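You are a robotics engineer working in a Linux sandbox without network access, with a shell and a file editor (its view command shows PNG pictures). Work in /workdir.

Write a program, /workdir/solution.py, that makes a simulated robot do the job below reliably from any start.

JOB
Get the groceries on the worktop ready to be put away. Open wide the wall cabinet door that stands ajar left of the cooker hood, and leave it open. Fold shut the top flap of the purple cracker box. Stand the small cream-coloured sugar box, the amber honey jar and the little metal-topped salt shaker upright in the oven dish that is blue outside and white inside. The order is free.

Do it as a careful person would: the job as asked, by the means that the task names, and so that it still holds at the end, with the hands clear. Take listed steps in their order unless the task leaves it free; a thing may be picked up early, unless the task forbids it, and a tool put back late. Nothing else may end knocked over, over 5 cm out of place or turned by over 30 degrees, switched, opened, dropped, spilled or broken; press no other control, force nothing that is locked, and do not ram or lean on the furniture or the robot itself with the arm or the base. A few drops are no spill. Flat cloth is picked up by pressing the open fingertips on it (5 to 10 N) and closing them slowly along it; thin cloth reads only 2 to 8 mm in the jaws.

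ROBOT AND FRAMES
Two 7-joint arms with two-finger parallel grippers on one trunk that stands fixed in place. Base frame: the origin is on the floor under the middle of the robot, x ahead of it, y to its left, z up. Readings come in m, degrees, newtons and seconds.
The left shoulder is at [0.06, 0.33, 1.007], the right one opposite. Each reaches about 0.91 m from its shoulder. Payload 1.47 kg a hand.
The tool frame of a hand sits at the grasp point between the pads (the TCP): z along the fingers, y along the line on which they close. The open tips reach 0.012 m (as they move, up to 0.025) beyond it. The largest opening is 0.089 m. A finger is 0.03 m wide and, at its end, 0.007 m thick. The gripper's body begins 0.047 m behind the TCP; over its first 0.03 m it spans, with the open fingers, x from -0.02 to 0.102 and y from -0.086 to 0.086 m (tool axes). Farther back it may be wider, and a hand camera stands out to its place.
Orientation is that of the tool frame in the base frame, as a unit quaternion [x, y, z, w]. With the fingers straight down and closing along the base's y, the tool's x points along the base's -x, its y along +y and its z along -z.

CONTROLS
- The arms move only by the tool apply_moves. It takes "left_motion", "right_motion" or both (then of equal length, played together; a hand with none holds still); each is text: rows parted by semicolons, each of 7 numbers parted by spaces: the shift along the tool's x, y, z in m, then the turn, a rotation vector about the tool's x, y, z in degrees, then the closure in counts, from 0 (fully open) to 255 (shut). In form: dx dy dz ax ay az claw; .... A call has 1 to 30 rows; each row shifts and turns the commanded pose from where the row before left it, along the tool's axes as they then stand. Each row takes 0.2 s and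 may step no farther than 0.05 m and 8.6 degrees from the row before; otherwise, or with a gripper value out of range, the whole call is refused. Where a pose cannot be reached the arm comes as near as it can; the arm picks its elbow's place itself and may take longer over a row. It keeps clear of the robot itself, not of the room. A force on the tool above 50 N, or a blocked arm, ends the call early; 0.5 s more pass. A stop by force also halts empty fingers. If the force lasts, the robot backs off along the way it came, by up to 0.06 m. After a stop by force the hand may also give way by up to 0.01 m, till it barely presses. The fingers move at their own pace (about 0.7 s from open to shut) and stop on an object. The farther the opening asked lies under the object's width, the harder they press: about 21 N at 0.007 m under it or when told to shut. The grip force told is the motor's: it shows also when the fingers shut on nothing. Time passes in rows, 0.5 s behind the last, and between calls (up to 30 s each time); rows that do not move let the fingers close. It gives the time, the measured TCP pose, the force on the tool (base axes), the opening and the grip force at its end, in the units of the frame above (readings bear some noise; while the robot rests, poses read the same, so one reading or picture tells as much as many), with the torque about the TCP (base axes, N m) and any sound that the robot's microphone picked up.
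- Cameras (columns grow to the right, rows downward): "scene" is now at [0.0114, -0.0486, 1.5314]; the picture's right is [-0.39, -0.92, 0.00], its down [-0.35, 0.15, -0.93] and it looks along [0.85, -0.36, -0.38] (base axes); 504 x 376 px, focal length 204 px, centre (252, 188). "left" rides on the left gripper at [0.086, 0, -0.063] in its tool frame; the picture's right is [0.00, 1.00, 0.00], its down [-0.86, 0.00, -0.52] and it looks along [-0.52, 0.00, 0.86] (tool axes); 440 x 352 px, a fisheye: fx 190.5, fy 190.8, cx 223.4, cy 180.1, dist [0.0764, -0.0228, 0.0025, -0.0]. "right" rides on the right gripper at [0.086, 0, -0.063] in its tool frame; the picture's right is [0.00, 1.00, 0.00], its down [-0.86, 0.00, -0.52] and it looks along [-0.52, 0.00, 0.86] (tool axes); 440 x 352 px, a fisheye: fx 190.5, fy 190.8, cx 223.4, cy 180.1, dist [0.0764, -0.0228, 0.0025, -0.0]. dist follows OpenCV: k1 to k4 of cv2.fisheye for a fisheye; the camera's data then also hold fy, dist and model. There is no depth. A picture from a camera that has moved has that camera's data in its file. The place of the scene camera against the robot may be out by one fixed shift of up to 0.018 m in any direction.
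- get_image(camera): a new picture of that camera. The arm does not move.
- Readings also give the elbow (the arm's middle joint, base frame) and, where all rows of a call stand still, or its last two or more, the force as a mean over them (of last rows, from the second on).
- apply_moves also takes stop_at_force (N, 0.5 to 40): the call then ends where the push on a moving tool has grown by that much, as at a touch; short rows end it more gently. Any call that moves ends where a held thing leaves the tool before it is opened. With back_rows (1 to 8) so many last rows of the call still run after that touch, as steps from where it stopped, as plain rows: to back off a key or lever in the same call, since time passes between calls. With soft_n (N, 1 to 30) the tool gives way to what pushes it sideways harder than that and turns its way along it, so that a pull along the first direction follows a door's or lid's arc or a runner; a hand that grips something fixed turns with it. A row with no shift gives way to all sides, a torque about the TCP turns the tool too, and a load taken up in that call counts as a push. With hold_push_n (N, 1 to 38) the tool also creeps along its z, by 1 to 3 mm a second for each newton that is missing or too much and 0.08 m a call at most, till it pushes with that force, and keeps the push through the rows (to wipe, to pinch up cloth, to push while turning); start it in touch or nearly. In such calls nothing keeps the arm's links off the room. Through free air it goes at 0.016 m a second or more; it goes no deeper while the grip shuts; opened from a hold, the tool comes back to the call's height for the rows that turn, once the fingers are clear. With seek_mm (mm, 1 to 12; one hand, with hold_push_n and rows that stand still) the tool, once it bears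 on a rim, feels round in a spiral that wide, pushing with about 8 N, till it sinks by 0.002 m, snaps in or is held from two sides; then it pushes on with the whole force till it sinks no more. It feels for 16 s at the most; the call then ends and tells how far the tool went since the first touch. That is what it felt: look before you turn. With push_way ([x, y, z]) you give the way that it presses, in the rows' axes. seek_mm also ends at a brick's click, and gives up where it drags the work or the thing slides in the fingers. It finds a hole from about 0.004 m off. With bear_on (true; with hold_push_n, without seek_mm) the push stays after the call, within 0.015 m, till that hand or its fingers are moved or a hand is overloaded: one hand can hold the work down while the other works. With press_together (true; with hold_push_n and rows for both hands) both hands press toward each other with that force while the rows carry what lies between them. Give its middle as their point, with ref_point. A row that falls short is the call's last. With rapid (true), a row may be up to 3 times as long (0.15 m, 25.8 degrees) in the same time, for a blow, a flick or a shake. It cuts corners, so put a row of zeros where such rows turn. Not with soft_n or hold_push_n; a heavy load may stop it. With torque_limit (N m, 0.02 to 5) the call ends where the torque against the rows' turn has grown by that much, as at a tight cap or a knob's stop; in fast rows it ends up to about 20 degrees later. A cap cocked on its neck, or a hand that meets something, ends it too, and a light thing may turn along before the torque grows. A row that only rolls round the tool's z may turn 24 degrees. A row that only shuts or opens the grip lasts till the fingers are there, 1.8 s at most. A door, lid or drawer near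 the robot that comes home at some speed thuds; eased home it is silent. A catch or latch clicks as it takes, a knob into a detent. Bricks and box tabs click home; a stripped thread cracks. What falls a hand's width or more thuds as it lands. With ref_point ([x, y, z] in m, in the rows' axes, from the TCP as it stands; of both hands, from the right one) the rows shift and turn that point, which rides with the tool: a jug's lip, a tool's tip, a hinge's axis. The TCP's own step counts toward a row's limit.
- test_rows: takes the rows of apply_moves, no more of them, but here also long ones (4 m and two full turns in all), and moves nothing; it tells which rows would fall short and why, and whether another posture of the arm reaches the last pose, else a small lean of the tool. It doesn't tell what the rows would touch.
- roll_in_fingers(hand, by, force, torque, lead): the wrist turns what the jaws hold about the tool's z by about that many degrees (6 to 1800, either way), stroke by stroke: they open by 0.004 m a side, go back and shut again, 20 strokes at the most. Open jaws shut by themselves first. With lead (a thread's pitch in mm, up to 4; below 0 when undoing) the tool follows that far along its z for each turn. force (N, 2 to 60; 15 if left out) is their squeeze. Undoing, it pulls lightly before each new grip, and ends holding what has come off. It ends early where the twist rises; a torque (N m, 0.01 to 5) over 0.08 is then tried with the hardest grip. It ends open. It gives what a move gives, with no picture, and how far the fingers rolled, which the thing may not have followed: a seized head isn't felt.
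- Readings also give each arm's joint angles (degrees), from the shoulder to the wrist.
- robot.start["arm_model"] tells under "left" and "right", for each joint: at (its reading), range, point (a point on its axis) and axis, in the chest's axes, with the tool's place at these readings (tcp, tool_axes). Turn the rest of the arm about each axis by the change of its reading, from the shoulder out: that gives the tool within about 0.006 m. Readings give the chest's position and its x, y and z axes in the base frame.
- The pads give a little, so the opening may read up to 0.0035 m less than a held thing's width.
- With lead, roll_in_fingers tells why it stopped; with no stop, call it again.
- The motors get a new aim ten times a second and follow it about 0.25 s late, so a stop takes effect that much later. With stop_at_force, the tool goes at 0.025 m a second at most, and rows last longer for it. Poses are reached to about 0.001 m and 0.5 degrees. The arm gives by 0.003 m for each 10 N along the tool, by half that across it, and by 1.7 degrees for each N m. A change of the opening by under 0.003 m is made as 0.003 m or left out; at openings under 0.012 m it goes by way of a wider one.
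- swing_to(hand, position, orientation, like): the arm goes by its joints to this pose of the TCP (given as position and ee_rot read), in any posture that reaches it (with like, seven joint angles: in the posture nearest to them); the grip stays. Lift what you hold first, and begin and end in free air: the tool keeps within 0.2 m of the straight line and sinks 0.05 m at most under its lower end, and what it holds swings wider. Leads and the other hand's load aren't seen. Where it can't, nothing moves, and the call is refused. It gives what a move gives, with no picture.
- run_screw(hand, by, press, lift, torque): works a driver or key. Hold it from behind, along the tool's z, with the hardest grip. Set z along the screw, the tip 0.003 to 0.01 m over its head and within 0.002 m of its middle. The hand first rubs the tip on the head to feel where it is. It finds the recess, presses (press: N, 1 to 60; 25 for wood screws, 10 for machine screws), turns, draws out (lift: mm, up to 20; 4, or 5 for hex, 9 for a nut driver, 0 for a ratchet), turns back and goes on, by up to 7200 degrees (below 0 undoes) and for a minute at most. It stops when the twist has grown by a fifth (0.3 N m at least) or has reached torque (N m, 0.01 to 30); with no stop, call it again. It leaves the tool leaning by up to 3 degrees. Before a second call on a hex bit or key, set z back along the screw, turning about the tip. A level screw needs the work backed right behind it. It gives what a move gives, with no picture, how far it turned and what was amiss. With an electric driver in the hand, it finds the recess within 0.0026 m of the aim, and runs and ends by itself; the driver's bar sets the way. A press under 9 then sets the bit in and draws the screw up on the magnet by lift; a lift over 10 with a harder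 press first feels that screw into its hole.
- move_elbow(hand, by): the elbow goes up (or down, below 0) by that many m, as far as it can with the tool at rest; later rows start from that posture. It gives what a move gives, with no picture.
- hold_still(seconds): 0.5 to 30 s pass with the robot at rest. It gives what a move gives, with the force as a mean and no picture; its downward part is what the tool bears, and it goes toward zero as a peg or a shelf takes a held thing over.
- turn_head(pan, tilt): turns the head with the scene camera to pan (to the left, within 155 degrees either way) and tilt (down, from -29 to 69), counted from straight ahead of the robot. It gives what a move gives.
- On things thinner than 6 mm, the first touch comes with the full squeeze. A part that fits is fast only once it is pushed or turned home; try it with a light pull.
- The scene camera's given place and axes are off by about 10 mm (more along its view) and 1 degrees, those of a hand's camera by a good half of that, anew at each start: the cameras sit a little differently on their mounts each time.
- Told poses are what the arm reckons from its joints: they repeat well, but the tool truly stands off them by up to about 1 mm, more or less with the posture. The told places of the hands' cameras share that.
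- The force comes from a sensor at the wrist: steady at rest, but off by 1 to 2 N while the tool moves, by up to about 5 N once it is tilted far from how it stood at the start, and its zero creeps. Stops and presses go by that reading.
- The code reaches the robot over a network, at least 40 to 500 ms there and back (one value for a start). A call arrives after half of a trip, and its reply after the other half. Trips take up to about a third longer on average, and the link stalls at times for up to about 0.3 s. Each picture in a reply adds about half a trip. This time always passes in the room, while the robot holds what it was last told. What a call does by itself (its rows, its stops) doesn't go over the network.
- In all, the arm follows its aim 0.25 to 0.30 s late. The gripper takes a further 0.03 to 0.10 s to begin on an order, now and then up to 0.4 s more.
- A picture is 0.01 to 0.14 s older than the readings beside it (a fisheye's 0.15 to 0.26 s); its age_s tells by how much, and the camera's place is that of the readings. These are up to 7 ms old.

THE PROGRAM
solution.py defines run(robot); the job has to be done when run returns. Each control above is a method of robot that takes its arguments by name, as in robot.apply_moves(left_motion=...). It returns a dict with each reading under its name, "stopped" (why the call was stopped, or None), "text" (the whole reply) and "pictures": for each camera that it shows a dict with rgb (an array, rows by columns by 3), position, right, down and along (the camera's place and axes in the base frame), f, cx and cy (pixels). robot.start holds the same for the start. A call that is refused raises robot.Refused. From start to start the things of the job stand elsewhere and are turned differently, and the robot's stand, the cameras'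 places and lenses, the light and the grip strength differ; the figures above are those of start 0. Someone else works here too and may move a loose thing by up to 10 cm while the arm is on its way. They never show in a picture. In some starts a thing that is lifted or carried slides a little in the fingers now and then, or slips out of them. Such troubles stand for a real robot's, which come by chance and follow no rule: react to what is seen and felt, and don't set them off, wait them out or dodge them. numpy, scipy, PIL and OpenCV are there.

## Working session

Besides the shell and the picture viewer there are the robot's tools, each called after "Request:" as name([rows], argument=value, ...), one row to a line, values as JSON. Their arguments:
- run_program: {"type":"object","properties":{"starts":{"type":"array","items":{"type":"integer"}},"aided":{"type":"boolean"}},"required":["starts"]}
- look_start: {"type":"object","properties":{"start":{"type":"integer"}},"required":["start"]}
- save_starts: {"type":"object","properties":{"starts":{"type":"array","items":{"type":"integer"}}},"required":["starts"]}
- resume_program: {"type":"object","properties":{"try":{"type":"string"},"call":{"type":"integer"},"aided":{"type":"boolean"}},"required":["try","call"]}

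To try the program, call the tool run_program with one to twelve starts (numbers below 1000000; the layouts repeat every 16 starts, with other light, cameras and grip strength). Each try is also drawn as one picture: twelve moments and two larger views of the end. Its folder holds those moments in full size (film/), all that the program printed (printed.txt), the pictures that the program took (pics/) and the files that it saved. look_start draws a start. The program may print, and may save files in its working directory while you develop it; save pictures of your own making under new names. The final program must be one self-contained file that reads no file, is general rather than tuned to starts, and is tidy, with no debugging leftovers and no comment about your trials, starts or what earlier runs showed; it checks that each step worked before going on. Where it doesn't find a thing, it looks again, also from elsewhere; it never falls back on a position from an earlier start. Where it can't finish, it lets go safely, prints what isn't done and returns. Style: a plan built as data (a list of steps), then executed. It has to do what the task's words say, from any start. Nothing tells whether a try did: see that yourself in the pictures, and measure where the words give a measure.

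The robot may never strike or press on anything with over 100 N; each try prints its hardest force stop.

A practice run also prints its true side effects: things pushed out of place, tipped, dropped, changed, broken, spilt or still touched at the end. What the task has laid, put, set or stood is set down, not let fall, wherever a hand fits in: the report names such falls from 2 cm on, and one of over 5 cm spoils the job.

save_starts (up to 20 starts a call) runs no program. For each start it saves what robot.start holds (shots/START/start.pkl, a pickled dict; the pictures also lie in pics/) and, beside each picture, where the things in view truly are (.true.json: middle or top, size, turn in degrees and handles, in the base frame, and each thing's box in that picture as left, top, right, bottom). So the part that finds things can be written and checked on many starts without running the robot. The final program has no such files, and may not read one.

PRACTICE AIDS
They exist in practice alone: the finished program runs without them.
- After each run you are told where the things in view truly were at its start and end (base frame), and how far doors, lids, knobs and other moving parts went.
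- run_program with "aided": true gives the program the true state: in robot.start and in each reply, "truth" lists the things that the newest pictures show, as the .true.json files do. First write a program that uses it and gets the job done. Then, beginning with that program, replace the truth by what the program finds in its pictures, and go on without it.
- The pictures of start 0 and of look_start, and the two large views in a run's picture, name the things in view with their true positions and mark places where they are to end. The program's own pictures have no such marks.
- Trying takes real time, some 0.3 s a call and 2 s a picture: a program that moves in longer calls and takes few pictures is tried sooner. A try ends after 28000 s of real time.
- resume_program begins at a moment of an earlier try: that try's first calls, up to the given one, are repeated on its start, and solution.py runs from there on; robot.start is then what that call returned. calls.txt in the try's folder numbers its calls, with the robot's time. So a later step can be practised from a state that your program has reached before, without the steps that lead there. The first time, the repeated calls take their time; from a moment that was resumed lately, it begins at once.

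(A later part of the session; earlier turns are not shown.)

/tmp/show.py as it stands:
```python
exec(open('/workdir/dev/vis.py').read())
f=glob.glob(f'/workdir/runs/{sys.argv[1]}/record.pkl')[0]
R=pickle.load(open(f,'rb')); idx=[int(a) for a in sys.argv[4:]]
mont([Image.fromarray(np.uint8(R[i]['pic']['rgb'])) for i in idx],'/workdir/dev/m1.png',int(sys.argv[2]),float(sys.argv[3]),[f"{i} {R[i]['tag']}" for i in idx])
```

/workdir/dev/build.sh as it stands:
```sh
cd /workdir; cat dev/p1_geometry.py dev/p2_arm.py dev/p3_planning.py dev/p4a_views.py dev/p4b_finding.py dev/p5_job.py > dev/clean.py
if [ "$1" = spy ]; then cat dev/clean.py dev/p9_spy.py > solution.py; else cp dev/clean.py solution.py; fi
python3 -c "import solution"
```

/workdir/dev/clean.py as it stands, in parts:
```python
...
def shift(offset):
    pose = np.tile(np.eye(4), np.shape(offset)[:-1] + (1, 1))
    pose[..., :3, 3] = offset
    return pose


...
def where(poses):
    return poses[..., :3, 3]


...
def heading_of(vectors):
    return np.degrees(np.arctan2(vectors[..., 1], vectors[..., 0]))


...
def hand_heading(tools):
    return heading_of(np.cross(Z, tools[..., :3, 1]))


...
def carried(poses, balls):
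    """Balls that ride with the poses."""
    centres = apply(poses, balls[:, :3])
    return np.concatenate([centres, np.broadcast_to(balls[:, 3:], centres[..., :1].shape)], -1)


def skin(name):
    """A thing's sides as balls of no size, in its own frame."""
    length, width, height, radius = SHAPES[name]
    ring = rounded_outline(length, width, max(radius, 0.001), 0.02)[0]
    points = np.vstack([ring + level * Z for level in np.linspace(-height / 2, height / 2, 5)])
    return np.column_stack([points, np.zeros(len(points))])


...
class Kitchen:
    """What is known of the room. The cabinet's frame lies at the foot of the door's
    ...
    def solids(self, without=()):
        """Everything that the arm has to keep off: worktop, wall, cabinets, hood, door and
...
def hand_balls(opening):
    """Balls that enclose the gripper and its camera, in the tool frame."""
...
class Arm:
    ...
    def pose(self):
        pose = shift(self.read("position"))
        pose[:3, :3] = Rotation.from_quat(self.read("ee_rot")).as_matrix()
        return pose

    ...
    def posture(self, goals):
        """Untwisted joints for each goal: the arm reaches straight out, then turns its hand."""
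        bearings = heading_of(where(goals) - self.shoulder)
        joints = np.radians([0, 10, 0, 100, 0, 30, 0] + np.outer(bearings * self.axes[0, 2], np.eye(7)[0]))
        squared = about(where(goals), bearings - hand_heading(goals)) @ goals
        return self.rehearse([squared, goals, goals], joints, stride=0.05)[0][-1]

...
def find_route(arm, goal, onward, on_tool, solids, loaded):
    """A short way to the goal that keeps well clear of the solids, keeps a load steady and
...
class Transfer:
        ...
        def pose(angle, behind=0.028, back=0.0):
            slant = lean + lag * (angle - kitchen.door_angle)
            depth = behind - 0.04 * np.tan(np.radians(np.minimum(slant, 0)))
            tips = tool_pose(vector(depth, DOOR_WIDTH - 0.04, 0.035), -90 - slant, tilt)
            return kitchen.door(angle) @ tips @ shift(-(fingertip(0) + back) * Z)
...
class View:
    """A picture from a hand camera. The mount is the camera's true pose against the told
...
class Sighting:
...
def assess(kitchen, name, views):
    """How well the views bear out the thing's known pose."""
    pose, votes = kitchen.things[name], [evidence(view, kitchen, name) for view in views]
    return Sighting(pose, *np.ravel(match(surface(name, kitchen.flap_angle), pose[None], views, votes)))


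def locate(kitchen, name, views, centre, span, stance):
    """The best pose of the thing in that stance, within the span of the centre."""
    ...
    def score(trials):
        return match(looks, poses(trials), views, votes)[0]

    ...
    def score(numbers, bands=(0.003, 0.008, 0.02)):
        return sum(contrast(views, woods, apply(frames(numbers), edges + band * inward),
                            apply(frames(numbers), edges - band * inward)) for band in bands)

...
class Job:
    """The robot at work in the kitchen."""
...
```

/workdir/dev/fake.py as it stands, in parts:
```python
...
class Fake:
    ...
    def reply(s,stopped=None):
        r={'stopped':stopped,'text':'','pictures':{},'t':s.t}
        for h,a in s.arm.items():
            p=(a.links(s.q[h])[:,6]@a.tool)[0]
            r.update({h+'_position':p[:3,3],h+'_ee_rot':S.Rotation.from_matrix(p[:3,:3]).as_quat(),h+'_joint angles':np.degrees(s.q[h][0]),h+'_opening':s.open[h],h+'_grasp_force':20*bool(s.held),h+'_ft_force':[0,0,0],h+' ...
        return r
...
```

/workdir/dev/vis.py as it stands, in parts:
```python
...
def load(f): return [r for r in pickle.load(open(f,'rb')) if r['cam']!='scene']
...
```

View /workdir/dev/m1.png

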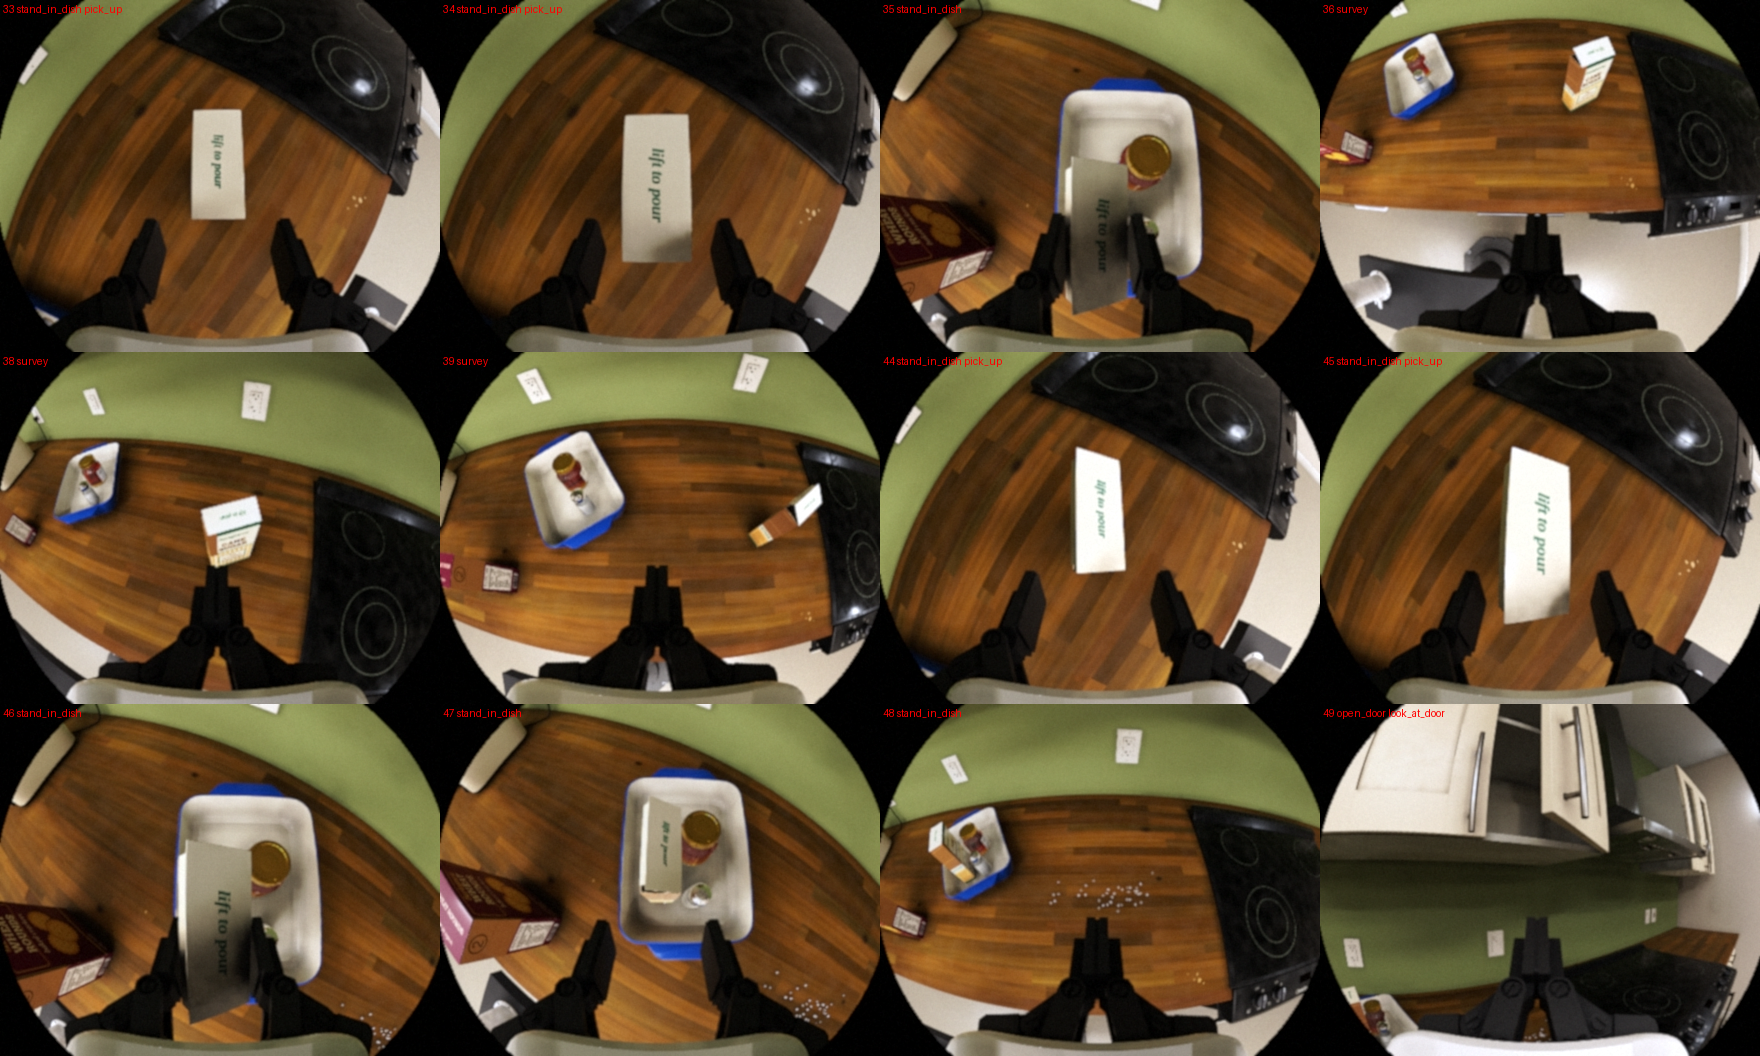

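```bash
cd /workdir/dev; sh build.sh; cat fake.py | head -120; grep -n "" ../runs/019_start123/calls.txt | sed -n 205,222p
```

```text
"""Kinematic stand-in for the robot, with true places, for trying the planner."""
import pickle, json, sys, numpy as np, os, time
sys.path.insert(0,'/workdir/dev')
import clean as S
DOOR='middle wall cabinet right door'
def layout(s):
    d={}
    for c in('scene','left','right'):
        for t in json.load(open(f'/workdir/shots/{s}/pics/000_{c}.true.json'))['things']: d[t['name']]=t
    k=S.Kitchen({n:S.standing(n,*d[n]['centre'][:2],(d[n]['yaw']+(90 if n==S.CRACKERS else 0)+90)%180-90) for n in S.SHAPES},S.shift(d[DOOR]['pivot']),29.,60.)
    return k
class Fake:
    class Refused(Exception): pass
    def __init__(s,k):
        s.start=pickle.load(open('/workdir/shots/0/start.pkl','rb')); s.k=k
        s.arm={h:S.Arm(s,h) for h in('left','right')}; s.q={h:a.rest[None].copy() for h,a in s.arm.items()}
        s.cmd={h:a.tool.copy() for h,a in s.arm.items()}; s.open={'left':0.089,'right':0.089}; s.held=None; s.t=0; s.log=[]; s.victim=None; s.info=''
        S.Job.look=lambda job,arm:None
        S.calibrate=lambda v:np.eye(4); S.find_cabinet=lambda v:k.cabinet
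        S.locate=lambda kk,n,*a:S.Sighting(k.things[n],1,2,2)
        S.assess=lambda kk,n,v:S.Sighting(kk.things[n],*np.array([1,2])*(np.abs(kk.things[n]-k.things[n]).max()<.01),2)
        S.measure_flap=lambda *a:k.flap_angle; S.find_door=lambda *a:(k.door_angle,1)
    def reply(s,stopped=None):
        r={'stopped':stopped,'text':'','pictures':{},'t':s.t}
        for h,a in s.arm.items():
            p=(a.links(s.q[h])[:,6]@a.tool)[0]
            r.update({h+'_position':p[:3,3],h+'_ee_rot':S.Rotation.from_matrix(p[:3,:3]).as_quat(),h+'_joint angles':np.degrees(s.q[h][0]),h+'_opening':s.open[h],h+'_grasp_force':20*bool(s.held),h+'_ft_force':[0,0,0],h+'_moment':[0,0,0]})
        return r
    def move_elbow(s,hand,by):
        a=s.arm[hand]; q=s.q[hand]
        ez=lambda q:S.apply(a.links(q)[:,2],a.points[3:4])[:,0,2]
        for _ in range(60):
            links=a.links(q)[0]; tool=links[6]@a.tool
            ax=np.einsum('jab,jb->ja',links[:,:3,:3],a.axes); pt=np.einsum('jab,jb->ja',links[:,:3,:3],a.points)+links[:,:3,3]
            n=np.linalg.svd(np.concatenate([np.cross(ax,tool[:3,3]-pt),ax],1).T)[2][-1]*0.04
            c,ok=a._follow(np.vstack([q+n,q-n]),np.stack([s.cmd[hand]]*2)); z=np.where(ok,ez(c),-1)
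            if z.max()<ez(q)[0]+2e-4: break
            q=c[z.argmax()][None]
        s.q[hand]=q; s.t+=1.5; return s.reply()
    def swing_to(s,hand,position,orientation,like):
        a=s.arm[hand]; s.q[hand]=np.radians([like]); s.cmd[hand]=a.tools(s.q[hand][0]); s.t+=1.4
        if s.log[-1:]!=['SWING']: s.log.append('SWING')
        return s.reply()
    def hold_still(s,seconds): s.t+=seconds; return s.reply()
    def apply_moves(s,stop_at_force=None,**kw):
        (key,txt),=kw.items(); h=key.split('_')[0]; a=s.arm[h]; k=s.k; s.t+=.7
        rows=[list(map(float,r.split())) for r in txt.split(';')]; assert len(rows)<=30
        for r in rows:
            assert np.linalg.norm(r[:3])<=0.05 and np.linalg.norm(r[3:6])<=8.6
            s.t+=0.2; new=s.cmd[h]@S.shift(r[:3])@S.turn(np.array(r[3:6]))
            q,ok=a._follow(s.q[h],new[None])
            if not ok[0]:
                S.REACH+=0.008; q,ok=a._follow(q,new[None]); q,ok=a._follow(q,new[None]); S.REACH-=0.008
            if not ok[0]: print('   FAKE: falls short',np.degrees(s.q[h][0]).round(),new[:3,3].round(2),new[:3,2].round(2)); return s.reply()
            s.q[h]=q; s.cmd[h]=new; w=0.089*(1-r[6]/255); down=(new[:3,:3]@r[:3])[2]<0
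            if h=='left' and stop_at_force and new[2,3]<1.152: k.flap_angle=0; return s.reply('force')
            if h=='right' and stop_at_force and w<.01 and not s.held and down and k.solid(S.SUGAR).distance(S.apply(new,np.array([[-.015,0,.025],[.015,0,.025]]))).min()<0: return s.reply('force')
            if h=='right' and new[2,3]>1.47 and new[0,3]<k.cabinet[0,3]-0.2 and new[1,3]<k.cabinet[1,3]+0.05: k.door_angle=100
            if h=='right':
                if s.held is None and w<0.01:
                    for n in S.GROCERIES:
                        if k.solid(n).distance(new[:3,3])<0: s.held=(n,np.linalg.inv(new)@k.things[n]); s.log.append('%s t%.0f h%.0f'%(n[:3],np.degrees(np.arccos(-new[2,2])),S.hand_heading(new)))
                if s.held:
                    n,g=s.held; k.things[n]=p=new@g
                    if 't' not in s.__dict__.get('lean',{}): s.lean={'t':0}
                    s.lean['t']=max(s.lean['t'],np.degrees(np.arccos(np.clip(p[2,2],-1,1))))
                    if s.victim and s.victim[0]==n and np.linalg.norm(p[:3,3]-s.victim[2])>s.victim[3]:
                        scatter(k,n,s.victim[1],True,.10); s.victim=None; s.held=None; s.open[h]=w; s.log.append('FELL top%.0f %s'%(S.heading_of(k.things[n][:3,2]),k.things[n][:2,3].round(2))); return s.reply('the held thing left the tool')
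                    if w>S.SHAPES[n][1]: s.held=None
                    else:
                        w=S.SHAPES[n][1]-.002; s.open[h]=w
                        if stop_at_force and 2*p[2,3]-k.solid(n).top<k.floor(p[:3,3]) and down: return s.reply('force')
            s.open[h]=w
        return s.reply()
def scatter(k,name,rng,lying,span):
    for _ in range(200):
        st=S.stances(name)[1] if lying else np.eye(4); xy=k.things[name][:2,3]+span*np.sqrt(rng.uniform())*S.unit(rng.normal(size=2))
        p=S.shift([*xy,k.floor(np.array([*xy,0])) *(name in S.GROCERIES)+S.WORKTOP*(name not in S.GROCERIES)+S.Solid(st,*S.SHAPES[name]).top])@S.turn(S.Z,rng.uniform(-180,180) if name in S.GROCERIES else S.heading_of(k.things[name][:3,0]))@st
        others=[o for o in k.solids([name])[1:] if o.top>S.DISH_FLOOR+.01]
        loc=S.apply(np.linalg.inv(k.cabinet),S.carried(p,S.skin(name))[:,:3])
        if S.clearance(S.carried(p,S.skin(name)),others)>.01 and loc[:,0].min()>S.FRONT_EDGE and loc[:,1].min()>0: k.things[name]=p; return
if __name__=='__main__':
    import io,contextlib
    mode=sys.argv[1]
    for st in map(int,sys.argv[2:]):
        k=layout(st%16); rng=np.random.default_rng(st); info=''
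        if mode=='lying':
            n=[S.SALT,S.HONEY,S.SALT][st//16%3]; k.things[n][:2,3]+=rng.uniform(0,.3)*(k.things[S.DISH]-k.things[n])[:2,3]
            n=[S.SALT,S.HONEY,S.SALT][st//16%3]; scatter(k,n,rng,True,.12); info='%s top->%.0f at %s'%(n,S.heading_of(k.things[n][:3,2]),k.things[n][:2,3].round(2))
        if mode=='moved':
            n=list(S.SHAPES)[st//16%5]; scatter(k,n,rng,False,.1); info='%s at %s'%(n,k.things[n][:2,3].round(2))
        f=Fake(k)
        if mode=='fall': n=[S.SALT,S.HONEY,S.SALT,S.SALT][st//16%4]; f.victim=(n,rng,k.things[n][:3,3].copy(),rng.uniform(.03,.17))
        out=io.StringIO(); t0=time.time()
        with contextlib.redirect_stdout(out): S.run(f)
        lines=[l for l in out.getvalue().split('\n') if l and not l.startswith('Done') and 'left the tool' not in l]
        print(st,info,'%.0fs/%.0fs'%(f.t,time.time()-t0),', '.join(f.log),'lean %.0f'%f.__dict__.get('lean',{'t':0})['t'],'|',' '.join(dict.fromkeys(l.split(': ',1)[-1] if l[0]=='S' else l for l in lines)),flush=True)
205:205 412.7 s apply_moves
206:206 414.1 s apply_moves
207:207 420.7 s apply_moves
208:208 425.9 s apply_moves
209:209 427.1 s hold_still
210:210 427.4 s get_image
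211:211 429.9 s apply_moves
212:212 432.3 s apply_moves
213:213 434.4 s apply_moves
214:214 436.8 s apply_moves
215:215 438.1 s hold_still
216:216 438.4 s get_image
217:217 440.0 s apply_moves
218:218 441.2 s apply_moves
219:219 446.2 s apply_moves
220:220 447.6 s apply_moves
221:221 452.0 s apply_moves
222:222 453.2 s hold_still
```

```bash
cd /workdir; grep -v "assess\[" runs/019_start119/log.txt | cut -c1-190 | sed -n 14,110p
```

```text
  door[8] 26.0 0.54 true None
  locate[10] cracker box [0.65  0.288] q0.59 s1.1 x1.307 
    90s apply_moves stopped in row 10 (left hand): the force on the tool changed by as much as was asked; the  ['heard: thud']
  search[13] cracker box [0.647 0.293] q0.48 s2.8 x1.705 
  flap 0 true None
PLAN 108s sugar box cost 0.06 tilt 50 heading -25 -> 75
  locate[14] sugar box   [ 0.661 -0.401] q0.95 s1.0 x1.601 
  locate[14] oven dish   [0.668 0.1  ] q0.93 s0.3 x0.302 
  locate[14] salt shaker [ 0.907 -0.334] q0.75 s1.0 x0.470 
  locate[15] sugar box   [ 0.659 -0.401] q0.94 s1.0 x2.532 
    grip 0.0000 -> 0.0380 28 N
    grip 0.0300 -> 0.0376 28 N
  locate[16] oven dish   [0.624 0.072] q0.71 s0.3 x0.903 
    144s apply_moves stopped in row 6 (right hand): the force on the tool changed by as much as was asked; the  []
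    159s apply_moves stopped in row 21 (right hand): the force on the tool changed by as much as was asked; the []
PLAN 170s salt shaker cost 0.06 tilt 45 heading -0 -> 37
  locate[19] salt shaker [ 0.905 -0.336] q0.79 s1.0 x1.353 
  locate[20] salt shaker [ 0.907 -0.337] q0.77 s1.0 x1.759 
    grip 0.0000 -> 0.0389 28 N
    grip 0.0309 -> 0.0389 28 N
  locate[21] oven dish   [0.623 0.064] q0.91 s0.3 x2.234 
    208s apply_moves stopped in row 3 (right hand): the force on the tool changed by as much as was asked; the  []
PLAN 220s honey jar cost 0.10 tilt 35 heading 15 -> -6
  locate[24] honey jar   [ 0.575 -0.2  ] q0.68 s1.0 x2.066 
  locate[24] oven dish   [0.624 0.063] q0.87 s0.6 x1.449 
  locate[25] honey jar   [ 0.579 -0.198] q0.59 s1.0 x3.164 
    grip 0.0000 -> 0.0680 27 N
    grip 0.0600 -> 0.0680 28 N
    238s apply_moves stopped in row 7 (right hand): the held thing left the tool; the commanded pose is now the []
Setback in trying to stand the honey jar in the oven dish: the right arm was stopped: stopped in row 7 (right hand): the held thing left the tool; the commanded pose is now the measured one.
  search[33] oven dish   [0.625 0.063] q0.89 s3.0 x2.826 
  search[33] cracker box [0.651 0.293] q0.89 s2.8 x2.445 
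  flap 0 true None
  search[33] honey jar   [ 0.618 -0.135] q0.59 s4.2 x1.252 
  search[33] honey jar   [ 0.628 -0.129] LYING q0.74 s4.4 x1.859 
PLAN 289s honey jar cost 0.05 tilt 115 heading 43 -> -83
  locate[34] honey jar   [ 0.626 -0.131] LYING q0.79 s1.0 x3.632 
  locate[34] oven dish   [0.624 0.061] q0.79 s0.6 x2.045 
  locate[35] honey jar   [ 0.627 -0.131] LYING q0.77 s1.0 x5.809 
    grip 0.0000 -> 0.0697 28 N
    grip 0.0617 -> 0.0697 28 N
    328s apply_moves stopped in row 6 (right hand): the force on the tool changed by as much as was asked; the  []
PLAN 343s honey jar cost 0.22 tilt 55 heading -83 -> 96
  locate[39] honey jar   [ 0.639 -0.15 ] LYING q0.57 s0.4 x0.409 
PLAN 349s honey jar cost 0.05 tilt 115 heading 35 -> -83
  locate[40] honey jar   [ 0.647 -0.259] LYING q0.75 s0.8 x1.895 
PLAN 356s honey jar cost 0.22 tilt 55 heading -87 -> 96
  locate[41] honey jar   [ 0.644 -0.153] LYING q0.53 s0.4 x0.370 
PLAN 364s honey jar cost 0.05 tilt 115 heading 21 -> -83
  locate[42] honey jar   [ 0.648 -0.257] LYING q0.68 s1.0 x2.197 
Setback in trying to stand the honey jar in the oven dish: the honey jar does not stay in one place.
  search[50] oven dish   [0.626 0.063] q0.90 s3.1 x2.841 
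  search[50] cracker box [0.649 0.293] q0.89 s2.8 x2.448 
  flap 0 true None
  search[50] honey jar   [ 0.645 -0.248] q0.32 s5.0 x0.878 
  search[50] honey jar   [ 0.651 -0.258] LYING q0.69 s5.0 x2.084 
PLAN 419s honey jar cost 0.22 tilt 55 heading -82 -> 96
  locate[51] honey jar   [ 0.634 -0.152] LYING q0.51 s0.4 x0.362 
PLAN 425s honey jar cost 0.05 tilt 115 heading 31 -> -83
  locate[52] honey jar   [ 0.649 -0.259] LYING q0.69 s0.9 x2.079 
PLAN 432s honey jar cost 0.60 tilt 65 heading -85 -> 37
  locate[53] honey jar   [ 0.642 -0.181] LYING q0.76 s0.8 x1.117 
PLAN 438s honey jar cost 0.06 tilt 115 heading 98 -> -83
  locate[54] honey jar   [ 0.651 -0.258] LYING q0.69 s1.0 x2.636 
Setback in trying to stand the honey jar in the oven dish: the honey jar does not stay in one place.
  search[62] oven dish   [0.625 0.062] q0.89 s3.0 x2.815 
  search[62] cracker box [0.651 0.293] q0.89 s2.8 x2.444 
  flap 0 true None
  search[62] honey jar   [ 0.647 -0.247] q0.31 s5.0 x0.867 
  search[62] honey jar   [ 0.652 -0.258] LYING q0.69 s5.0 x2.076 
PLAN 500s honey jar cost 0.22 tilt 55 heading -82 -> 96
  locate[63] honey jar   [ 0.636 -0.146] LYING q0.57 s0.4 x0.358 
PLAN 506s honey jar cost 0.05 tilt 115 heading 33 -> -83
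  locate[64] honey jar   [ 0.649 -0.26 ] LYING q0.72 s0.8 x1.923 
PLAN 513s honey jar cost 0.60 tilt 65 heading -85 -> 81
  locate[65] honey jar   [ 0.641 -0.177] LYING q0.80 s0.7 x1.134 
PLAN 521s honey jar cost 0.06 tilt 115 heading 96 -> -83
  locate[66] honey jar   [ 0.651 -0.258] LYING q0.69 s1.0 x2.614 
Setback in trying to stand the honey jar in the oven dish: the honey jar does not stay in one place.
  search[74] oven dish   [0.626 0.063] q0.90 s3.0 x2.835 
  search[74] cracker box [0.65  0.294] q0.89 s2.8 x2.456 
  flap 0 true None
  search[74] honey jar   [ 0.646 -0.248] q0.32 s5.0 x0.878 
  search[74] honey jar   [ 0.651 -0.258] LYING q0.69 s5.0 x2.071 
PLAN 584s honey jar cost 0.22 tilt 55 heading -82 -> 96
  locate[75] honey jar   [ 0.634 -0.16 ] LYING q0.51 s0.4 x0.388 
PLAN 590s honey jar cost 0.05 tilt 115 heading 20 -> -83
  locate[76] honey jar   [ 0.65  -0.255] LYING q0.69 s1.0 x2.435 
PLAN 598s honey jar cost 0.22 tilt 55 heading -82 -> 96
  locate[77] honey jar   [ 0.637 -0.146] LYING q0.60 s0.4 x0.404 
PLAN 606s honey jar cost 0.05 tilt 115 heading 37 -> -83
  locate[78] honey jar   [ 0.649 -0.259] LYING q0.72 s0.8 x1.774 
Setback in trying to stand the honey jar in the oven dish: the honey jar does not stay in one place.
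  search[86] oven dish   [0.626 0.063] q0.90 s3.0 x2.844 
  search[86] cracker box [0.65  0.293] q0.89 s2.8 x2.448 
  flap 0 true None
  search[86] honey jar   [ 0.648 -0.246] q0.31 s5.0 x0.866 
```

```bash
cd /workdir; python3 /tmp/show.py 019_start119 4 1 34 35 36 37 38 39 40 51 52 53 54 65; grep -v "assess\[\|search" runs/019_start119/log.txt | cut -c1-150 | tail -32
```

```text
PLAN 1021s honey jar cost 0.60 tilt 65 heading -84 -> 81
  locate[137] honey jar   [ 0.642 -0.175] LYING q0.81 s0.7 x1.118 
PLAN 1028s honey jar cost 0.04 tilt 115 heading -83 -> 59
  locate[138] honey jar   [ 0.649 -0.237] LYING q0.65 s1.0 x4.716 
Setback in trying to stand the honey jar in the oven dish: the honey jar does not stay in one place.
  flap 0 true None
PLAN 1082s honey jar cost 0.22 tilt 55 heading -82 -> 96
  locate[147] honey jar   [ 0.636 -0.147] LYING q0.58 s0.4 x0.399 
PLAN 1088s honey jar cost 0.05 tilt 115 heading 40 -> -83
  locate[148] honey jar   [ 0.648 -0.26 ] LYING q0.74 s0.7 x1.702 
PLAN 1096s honey jar cost 0.13 tilt 45 heading 94 -> -61
  locate[149] honey jar   [ 0.652 -0.262] LYING q0.74 s1.0 x3.141 
  locate[150] honey jar   [ 0.652 -0.26 ] LYING q0.72 s1.0 x4.982 
    grip 0.0000 -> 0.0691 28 N
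    grip 0.0611 -> 0.0691 27 N
  locate[151] oven dish   [0.628 0.075] q0.83 s0.5 x0.314 
    1136s apply_moves stopped in row 4 (right hand): the force on the tool changed by as much as was asked; the  []
PLAN 1149s honey jar cost 0.10 tilt 35 heading -1 -> -6
  locate[154] honey jar   [ 0.554 -0.333] q0.66 s1.0 x2.037 
  locate[154] oven dish   [0.603 0.096] q0.89 s0.4 x0.435 
  locate[155] honey jar   [ 0.551 -0.331] q0.61 s1.0 x3.260 
    grip 0.0000 -> 0.0691 28 N
    grip 0.0611 -> 0.0691 28 N
  locate[156] oven dish   [0.622 0.062] q0.95 s0.4 x3.054 
    1182s apply_moves stopped in row 7 (right hand): the force on the tool changed by as much as was asked; the  []
  flap 0 true None
Done: fold the cracker box's flap shut
Done: stand the sugar box in the oven dish
Done: stand the salt shaker in the oven dish
Done: stand the honey jar in the oven dish
Done: open the cabinet door wide
END sim 1231s cpu 157s
```

View /workdir/dev/m1.png

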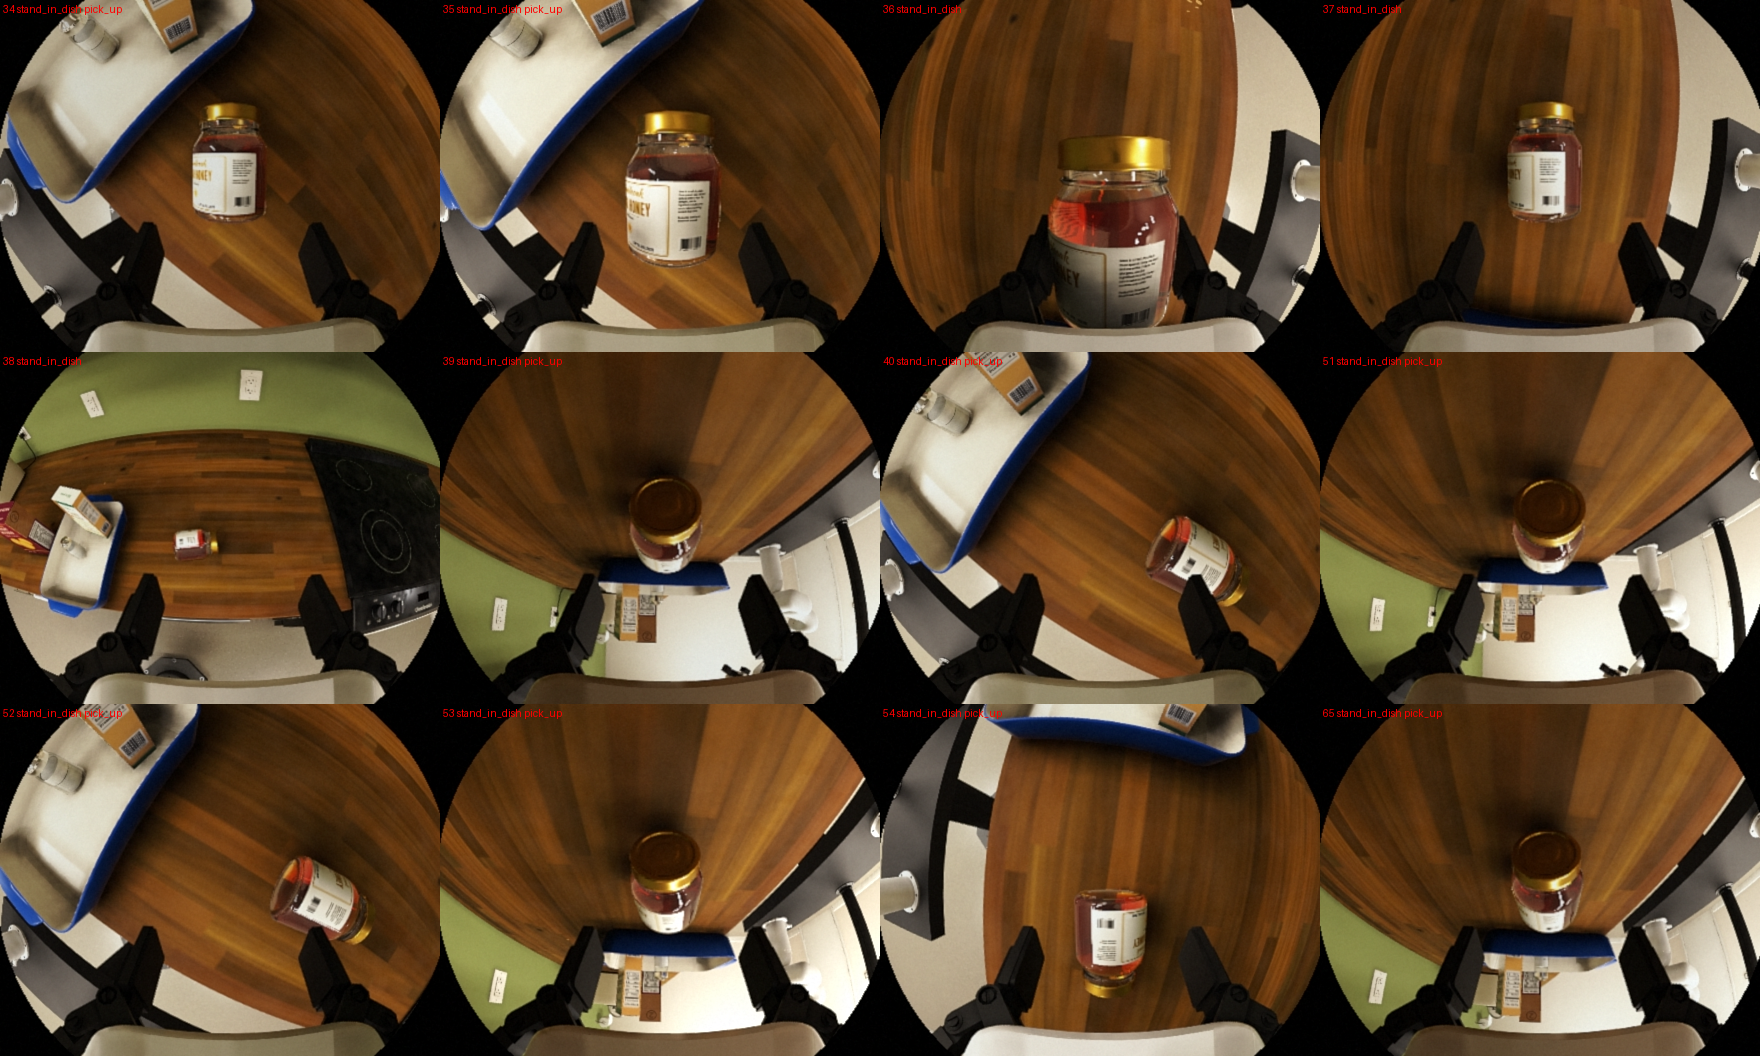

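```bash
cd /workdir/dev; export OMP_NUM_THREADS=1 OPENBLAS_NUM_THREADS=1; cat > /tmp/o1.py <<'E'
import sys,pickle,numpy as np
sys.path.insert(0,'/workdir/dev'); import clean as S
np.set_printoptions(precision=3,suppress=True,linewidth=200)
R=pickle.load(open('/workdir/runs/019_start119/record.pkl','rb'))
V=lambda i:S.View(R[i]['pic'],R[i]['mount'],R[i]['tool'],R[i]['balls'])
for idx in ([39],[38,39],[37,39],[40,39],[54,53],[38,53],[37],[54]):
    k=S.Kitchen(**R[51]['kitchen']); p=k.things[S.HONEY]
    s=S.locate(k,S.HONEY,[V(i) for i in idx],S.where(p),(.12,.12),S.shift(-S.where(p))@p)
    print(idx,S.where(s.pose),S.heading_of(s.pose[:3,2]).round(),'q%.2f'%s.quality,s.shown.round(2),(s.score/1e4).round(2), 'known',S.where(p), S.assess(k,S.HONEY,[V(i) for i in idx]).score.round())
# route of the sugar box in 123
import fake
R=pickle.load(open('/workdir/runs/019_start123/record.pkl','rb'))
for a,b in((34,35),(45,46)):
    k=S.Kitchen(**R[a]['kitchen']); f=fake.Fake(k); job=S.Job(f); job.kitchen=k; arm=job.right
    start=S.shift(0.02*S.Z)@R[a]['tool']@S.shift(0.045*S.Z); goal=R[b]['tool']
    q=arm.posture(start[None]); f.q['right']=q; f.cmd['right']=start; f.open['right']=.038; arm.reading=f.reply()
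    grasp=np.linalg.inv(k.things[S.SUGAR])@R[a]['tool']@S.shift(0.045*S.Z)
    on=np.vstack([S.hand_balls(.038),S.carried(np.linalg.inv(grasp),S.skin(S.SUGAR))])
    tool=S.shift(-0.074*S.Z)@goal
    route=S.find_route(arm,goal,[tool,tool@S.shift(-.09*S.Z)],on,k.solids([S.SUGAR]),True)
    print(np.degrees(q).round())
    for p in [start]+route:
        t=p@np.linalg.inv(grasp); print(S.where(p),'heading %.0f lean %.0f'%(S.hand_heading(p),np.degrees(np.arccos(min(t[2,2],1)))))
E
python3 /tmp/o1.py
```

```text
[39] [ 0.638 -0.15   0.95 ] 37.0 q0.57 0.41 0.41 known [ 0.651 -0.258  0.95 ] -8973.0
[38, 39] [ 0.653 -0.22   0.95 ] 88.0 q0.20 1.79 0.25 known [ 0.651 -0.258  0.95 ] -3321.0
[37, 39] [ 0.652 -0.257  0.95 ] -80.0 q0.29 1.88 2.84 known [ 0.651 -0.258  0.95 ] 26448.0
[40, 39] [ 0.652 -0.257  0.95 ] -80.0 q0.17 1.7 0.97 known [ 0.651 -0.258  0.95 ] 8627.0
[54, 53] [ 0.652 -0.257  0.95 ] -80.0 q0.39 1.96 2.92 known [ 0.651 -0.258  0.95 ] 28969.0
[38, 53] [ 0.644 -0.201  0.95 ] 98.0 q0.27 1.83 1.13 known [ 0.651 -0.258  0.95 ] 8714.0
[37] [ 0.652 -0.256  0.95 ] -82.0 q0.79 1.0 3.64 known [ 0.651 -0.258  0.95 ] 35421.0
[54] [ 0.651 -0.258  0.95 ] -83.0 q0.69 1.0 2.63 known [ 0.651 -0.258  0.95 ] 25907.0
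[[  3.  12.  -2.  95. -40.  55.  75.]]
[ 0.68  -0.426  1.079] heading -56 lean 0
[ 0.648 -0.379  1.148] heading -56 lean 0
[0.668 0.04  1.209] heading 31 lean 0
[0.718 0.071 1.141] heading 31 lean 0
[[  2.  12.  -2.  96. -40.  55.  75.]]
[ 0.679 -0.426  1.079] heading -56 lean 0
[ 0.646 -0.378  1.148] heading -56 lean 0
[0.673 0.042 1.207] heading 31 lean 0
[0.723 0.071 1.138] heading 31 lean 0
```

```bash
cd /workdir; cat > solution.py <<'E'
import numpy as np
from PIL import Image
def run(robot):
    s=robot.start
    print({k:s[k] for k in ('t','right_position','right_ee_rot','right_opening','right_joint angles')})
    for cam in ('right','scene'):
        r=robot.get_image(camera=cam)
        Image.fromarray(np.uint8(r['pictures'][cam]['rgb'])).save(f'peek_{cam}.png')
        print([t for t in r.get('truth',[]) if 'sugar' in t['name']])
E
```

```text
(no output)
```

Request:
resume_program(try="019_start123", call=207, aided=true)

```text
start 123: the program ran to its end; ended at 422 s after 2 calls; force stops 0; side effects: spilled 10 ml or g; sugar box is still touched; sugar box flap is still touched; something was spilt; picture: runs/020_start123/film.png
truly, at the start (base frame, m): middle wall cabinet right door middle [0.578, -0.489, 1.846], turned to 29.0 degrees (shut 0.0, open 100.0); cracker box flap middle [0.562, 0.29, 1.158], turned to 59.9 degrees (shut 0.0, open 190.0); sugar box middle [0.688, -0.438, 1.0], turned 124.0 degrees; oven dish middle [0.805, 0.069, 0.945], turned -149.0 degrees; honey jar middle [0.463, -0.223, 0.963], turned 51.0 degrees; salt shaker middle [0.766, -0.341, 0.959], turned 64.0 degrees; lid middle [0.463, -0.223, 1.007], turned 51.0 degrees; cracker sleeve middle [0.55, 0.324, 1.019], turned -90.0 degrees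; cracker box middle [0.55, 0.29, 1.02], turned -90.0 degrees; cracker sleeve middle [0.55, 0.256, 1.019], turned -70.0 degrees; sugar box flap middle [0.691, -0.436, 1.085], turned to -0.0 degrees (shut 0.0, open 190.0)
truly, at the end (base frame, m): middle wall cabinet right door middle [0.578, -0.489, 1.846], turned to 29.0 degrees (shut 0.0, open 100.0); cracker box flap middle [0.545, 0.29, 1.125], turned to -0.0 degrees (shut 0.0, open 190.0); sugar box middle [0.686, -0.174, 1.086], turned 167.0 degrees; oven dish middle [0.805, 0.069, 0.945], turned -149.0 degrees; honey jar middle [0.832, 0.066, 0.969], turned 78.0 degrees; salt shaker middle [0.749, 0.018, 0.965], turned 151.0 degrees; sugar box flap middle [0.677, -0.17, 1.184], turned to 35.7 degrees (shut 0.0, open 190.0); lid middle [0.832, 0.066, 1.013], turned 78.0 degrees; cracker sleeve middle [0.55, 0.324, 1.019], turned -90.0 degrees; cracker box middle [0.55, 0.29, 1.02], turned -90.0 degrees; cracker sleeve middle [0.55, 0.256, 1.019], turned -70.0 degrees
truly, parts that move: middle wall cabinet right door turns from 0 (shut) to 100 (open) degrees: 29 at the start, 29 to 29 on the way, 29 at the end; cracker box flap turns from 0 (shut) to 190 (open) degrees: 59.9 at the start, -0 to 59.9 on the way, -0 at the end; sugar box flap turns from 0 (shut) to 190 (open) degrees: -0 at the start, -0 to 35.7 on the way, 35.7 at the end; front left burner knob turns from 0 (shut) to 160 (open) degrees: 0 at the start, 0 to 0 on the way, 0 at the end; back left burner knob turns from 0 (shut) to 160 (open) degrees: 0 at the start, 0 to 0 on the way, 0 at the end; wide top drawer slides from 0 (shut) to 480 (open) mm: 0 at the start, 0 to 0 on the way, 0 at the end
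{'t': 420.7, 'right_position': [0.6601, -0.1677, 1.177], 'right_ee_rot': [0.933, -0.104, 0.343, 0.037], 'right_opening': 0.0383, 'right_joint angles': [-7.8, 4.6, 30.7, 92.9, -30.9, 52.3, 47.3]}
[{'name': 'sugar box', 'centre': [0.687, -0.174, 1.087], 'size': [0.09, 0.039, 0.171], 'yaw': 167.0, 'tilt': 6, 'foot_top_z': [0.997, 1.177]}, {'name': 'sugar box flap', 'centre': [0.678, -0.17, 1.185], 'handles': [[0.679, -0.158, 1.195]], 'moves': 'turns', 'axis': [0.97, -0.22, 0.1], 'pivot': [0.674, -0.19, 1.173], 'now': 35.7, 'shut_open': [0.0, 190.0]}]
[{'name': 'sugar box', 'centre': [0.687, -0.174, 1.086], 'size': [0.09, 0.039, 0.171], 'yaw': 167.0, 'tilt': 6, 'foot_top_z': [0.997, 1.176]}, {'name': 'sugar box flap', 'centre': [0.678, -0.17, 1.184], 'handles': [[0.679, -0.158, 1.195]], 'moves': 'turns', 'axis': [0.97, -0.22, 0.1], 'pivot': [0.674, -0.19, 1.173], 'now': 35.7, 'shut_open': [0.0, 190.0]}]
```

Request:
resume_program(try="019_start123", call=206, aided=true)

```text
start 123: the program ran to its end; ended at 415 s after 2 calls; force stops 0; side effects: sugar box is still touched; picture: runs/021_start123/film.png
truly, at the start (base frame, m): middle wall cabinet right door middle [0.578, -0.489, 1.846], turned to 29.0 degrees (shut 0.0, open 100.0); cracker box flap middle [0.562, 0.29, 1.158], turned to 59.9 degrees (shut 0.0, open 190.0); sugar box middle [0.688, -0.438, 1.0], turned 124.0 degrees; oven dish middle [0.805, 0.069, 0.945], turned -149.0 degrees; honey jar middle [0.463, -0.223, 0.963], turned 51.0 degrees; salt shaker middle [0.766, -0.341, 0.959], turned 64.0 degrees; lid middle [0.463, -0.223, 1.007], turned 51.0 degrees; cracker sleeve middle [0.55, 0.324, 1.019], turned -90.0 degrees; cracker box middle [0.55, 0.29, 1.02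], turned -90.0 degrees; cracker sleeve middle [0.55, 0.256, 1.019], turned -70.0 degrees; sugar box flap middle [0.691, -0.436, 1.085], turned to -0.0 degrees (shut 0.0, open 190.0)
truly, at the end (base frame, m): middle wall cabinet right door middle [0.578, -0.489, 1.846], turned to 29.0 degrees (shut 0.0, open 100.0); cracker box flap middle [0.545, 0.29, 1.125], turned to -0.0 degrees (shut 0.0, open 190.0); sugar box middle [0.689, -0.44, 1.019], turned 124.0 degrees; oven dish middle [0.805, 0.069, 0.945], turned -149.0 degrees; honey jar middle [0.832, 0.066, 0.969], turned 78.0 degrees; salt shaker middle [0.749, 0.018, 0.965], turned 151.0 degrees; sugar box flap middle [0.691, -0.439, 1.11], turned to 14.1 degrees (shut 0.0, open 190.0); cracker sleeve middle [0.55, 0.324, 1.019], turned -90.0 degrees; cracker box middle [0.55, 0.29, 1.02], turned -90.0 degrees; cracker sleeve middle [0.55, 0.256, 1.019], turned -70.0 degrees
truly, parts that move: middle wall cabinet right door turns from 0 (shut) to 100 (open) degrees: 29 at the start, 29 to 29 on the way, 29 at the end; cracker box flap turns from 0 (shut) to 190 (open) degrees: 59.9 at the start, -0 to 59.9 on the way, -0 at the end; sugar box flap turns from 0 (shut) to 190 (open) degrees: -0 at the start, -0 to 33.9 on the way, 14.1 at the end; front left burner knob turns from 0 (shut) to 160 (open) degrees: 0 at the start, 0 to 0 on the way, 0 at the end; back left burner knob turns from 0 (shut) to 160 (open) degrees: 0 at the start, 0 to 0 on the way, 0 at the end; wide top drawer slides from 0 (shut) to 480 (open) mm: 0 at the start, 0 to 0 on the way, 0 at the end
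{'t': 414.1, 'right_position': [0.678, -0.4243, 1.0783], 'right_ee_rot': [0.828, -0.446, 0.299, 0.161], 'right_opening': 0.0377, 'right_joint angles': [-17.8, 12.8, 21.7, 94.7, -45.7, 59.1, 78.5]}
[{'name': 'sugar box', 'centre': [0.689, -0.44, 1.02], 'size': [0.09, 0.039, 0.171], 'yaw': 124.0, 'tilt': 1, 'foot_top_z': [0.934, 1.105]}, {'name': 'sugar box flap', 'centre': [0.691, -0.439, 1.11], 'handles': [[0.704, -0.43, 1.115]], 'moves': 'turns', 'axis': [0.56, -0.83, 0.0], 'pivot': [0.672, -0.452, 1.106], 'now': 14.1, 'shut_open': [0.0, 190.0]}]
[{'name': 'sugar box', 'centre': [0.689, -0.44, 1.019], 'size': [0.09, 0.039, 0.171], 'yaw': 124.0, 'tilt': 1, 'foot_top_z': [0.934, 1.105]}, {'name': 'sugar box flap', 'centre': [0.691, -0.439, 1.11], 'handles': [[0.704, -0.431, 1.115]], 'moves': 'turns', 'axis': [0.56, -0.83, 0.0], 'pivot': [0.672, -0.452, 1.106], 'now': 14.1, 'shut_open': [0.0, 190.0]}]
```

```bash
cd /workdir; ls runs/020_start123 runs/020_start123/film; python3 -c "
from PIL import Image
a=Image.open('runs/020_start123/peek_right.png');b=Image.open('runs/021_start123/peek_right.png');c=Image.open('runs/020_start123/peek_scene.png')
m=Image.new('RGB',(1760,704));m.paste(b.resize((880,704),3),(0,0));m.paste(a.resize((880,704),3),(880,0));m.save('dev/m1.png')"
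```

```text
runs/020_start123:
calls.txt
film
film.png
peek_right.png
peek_scene.png
pics
printed.txt
solution.py

runs/020_start123/film:
00_0s.png
01_27s.png
02_44s.png
03_80s.png
04_103s.png
05_129s.png
06_158s.png
07_198s.png
08_240s.png
09_304s.png
10_359s.png
11_422s.png
```

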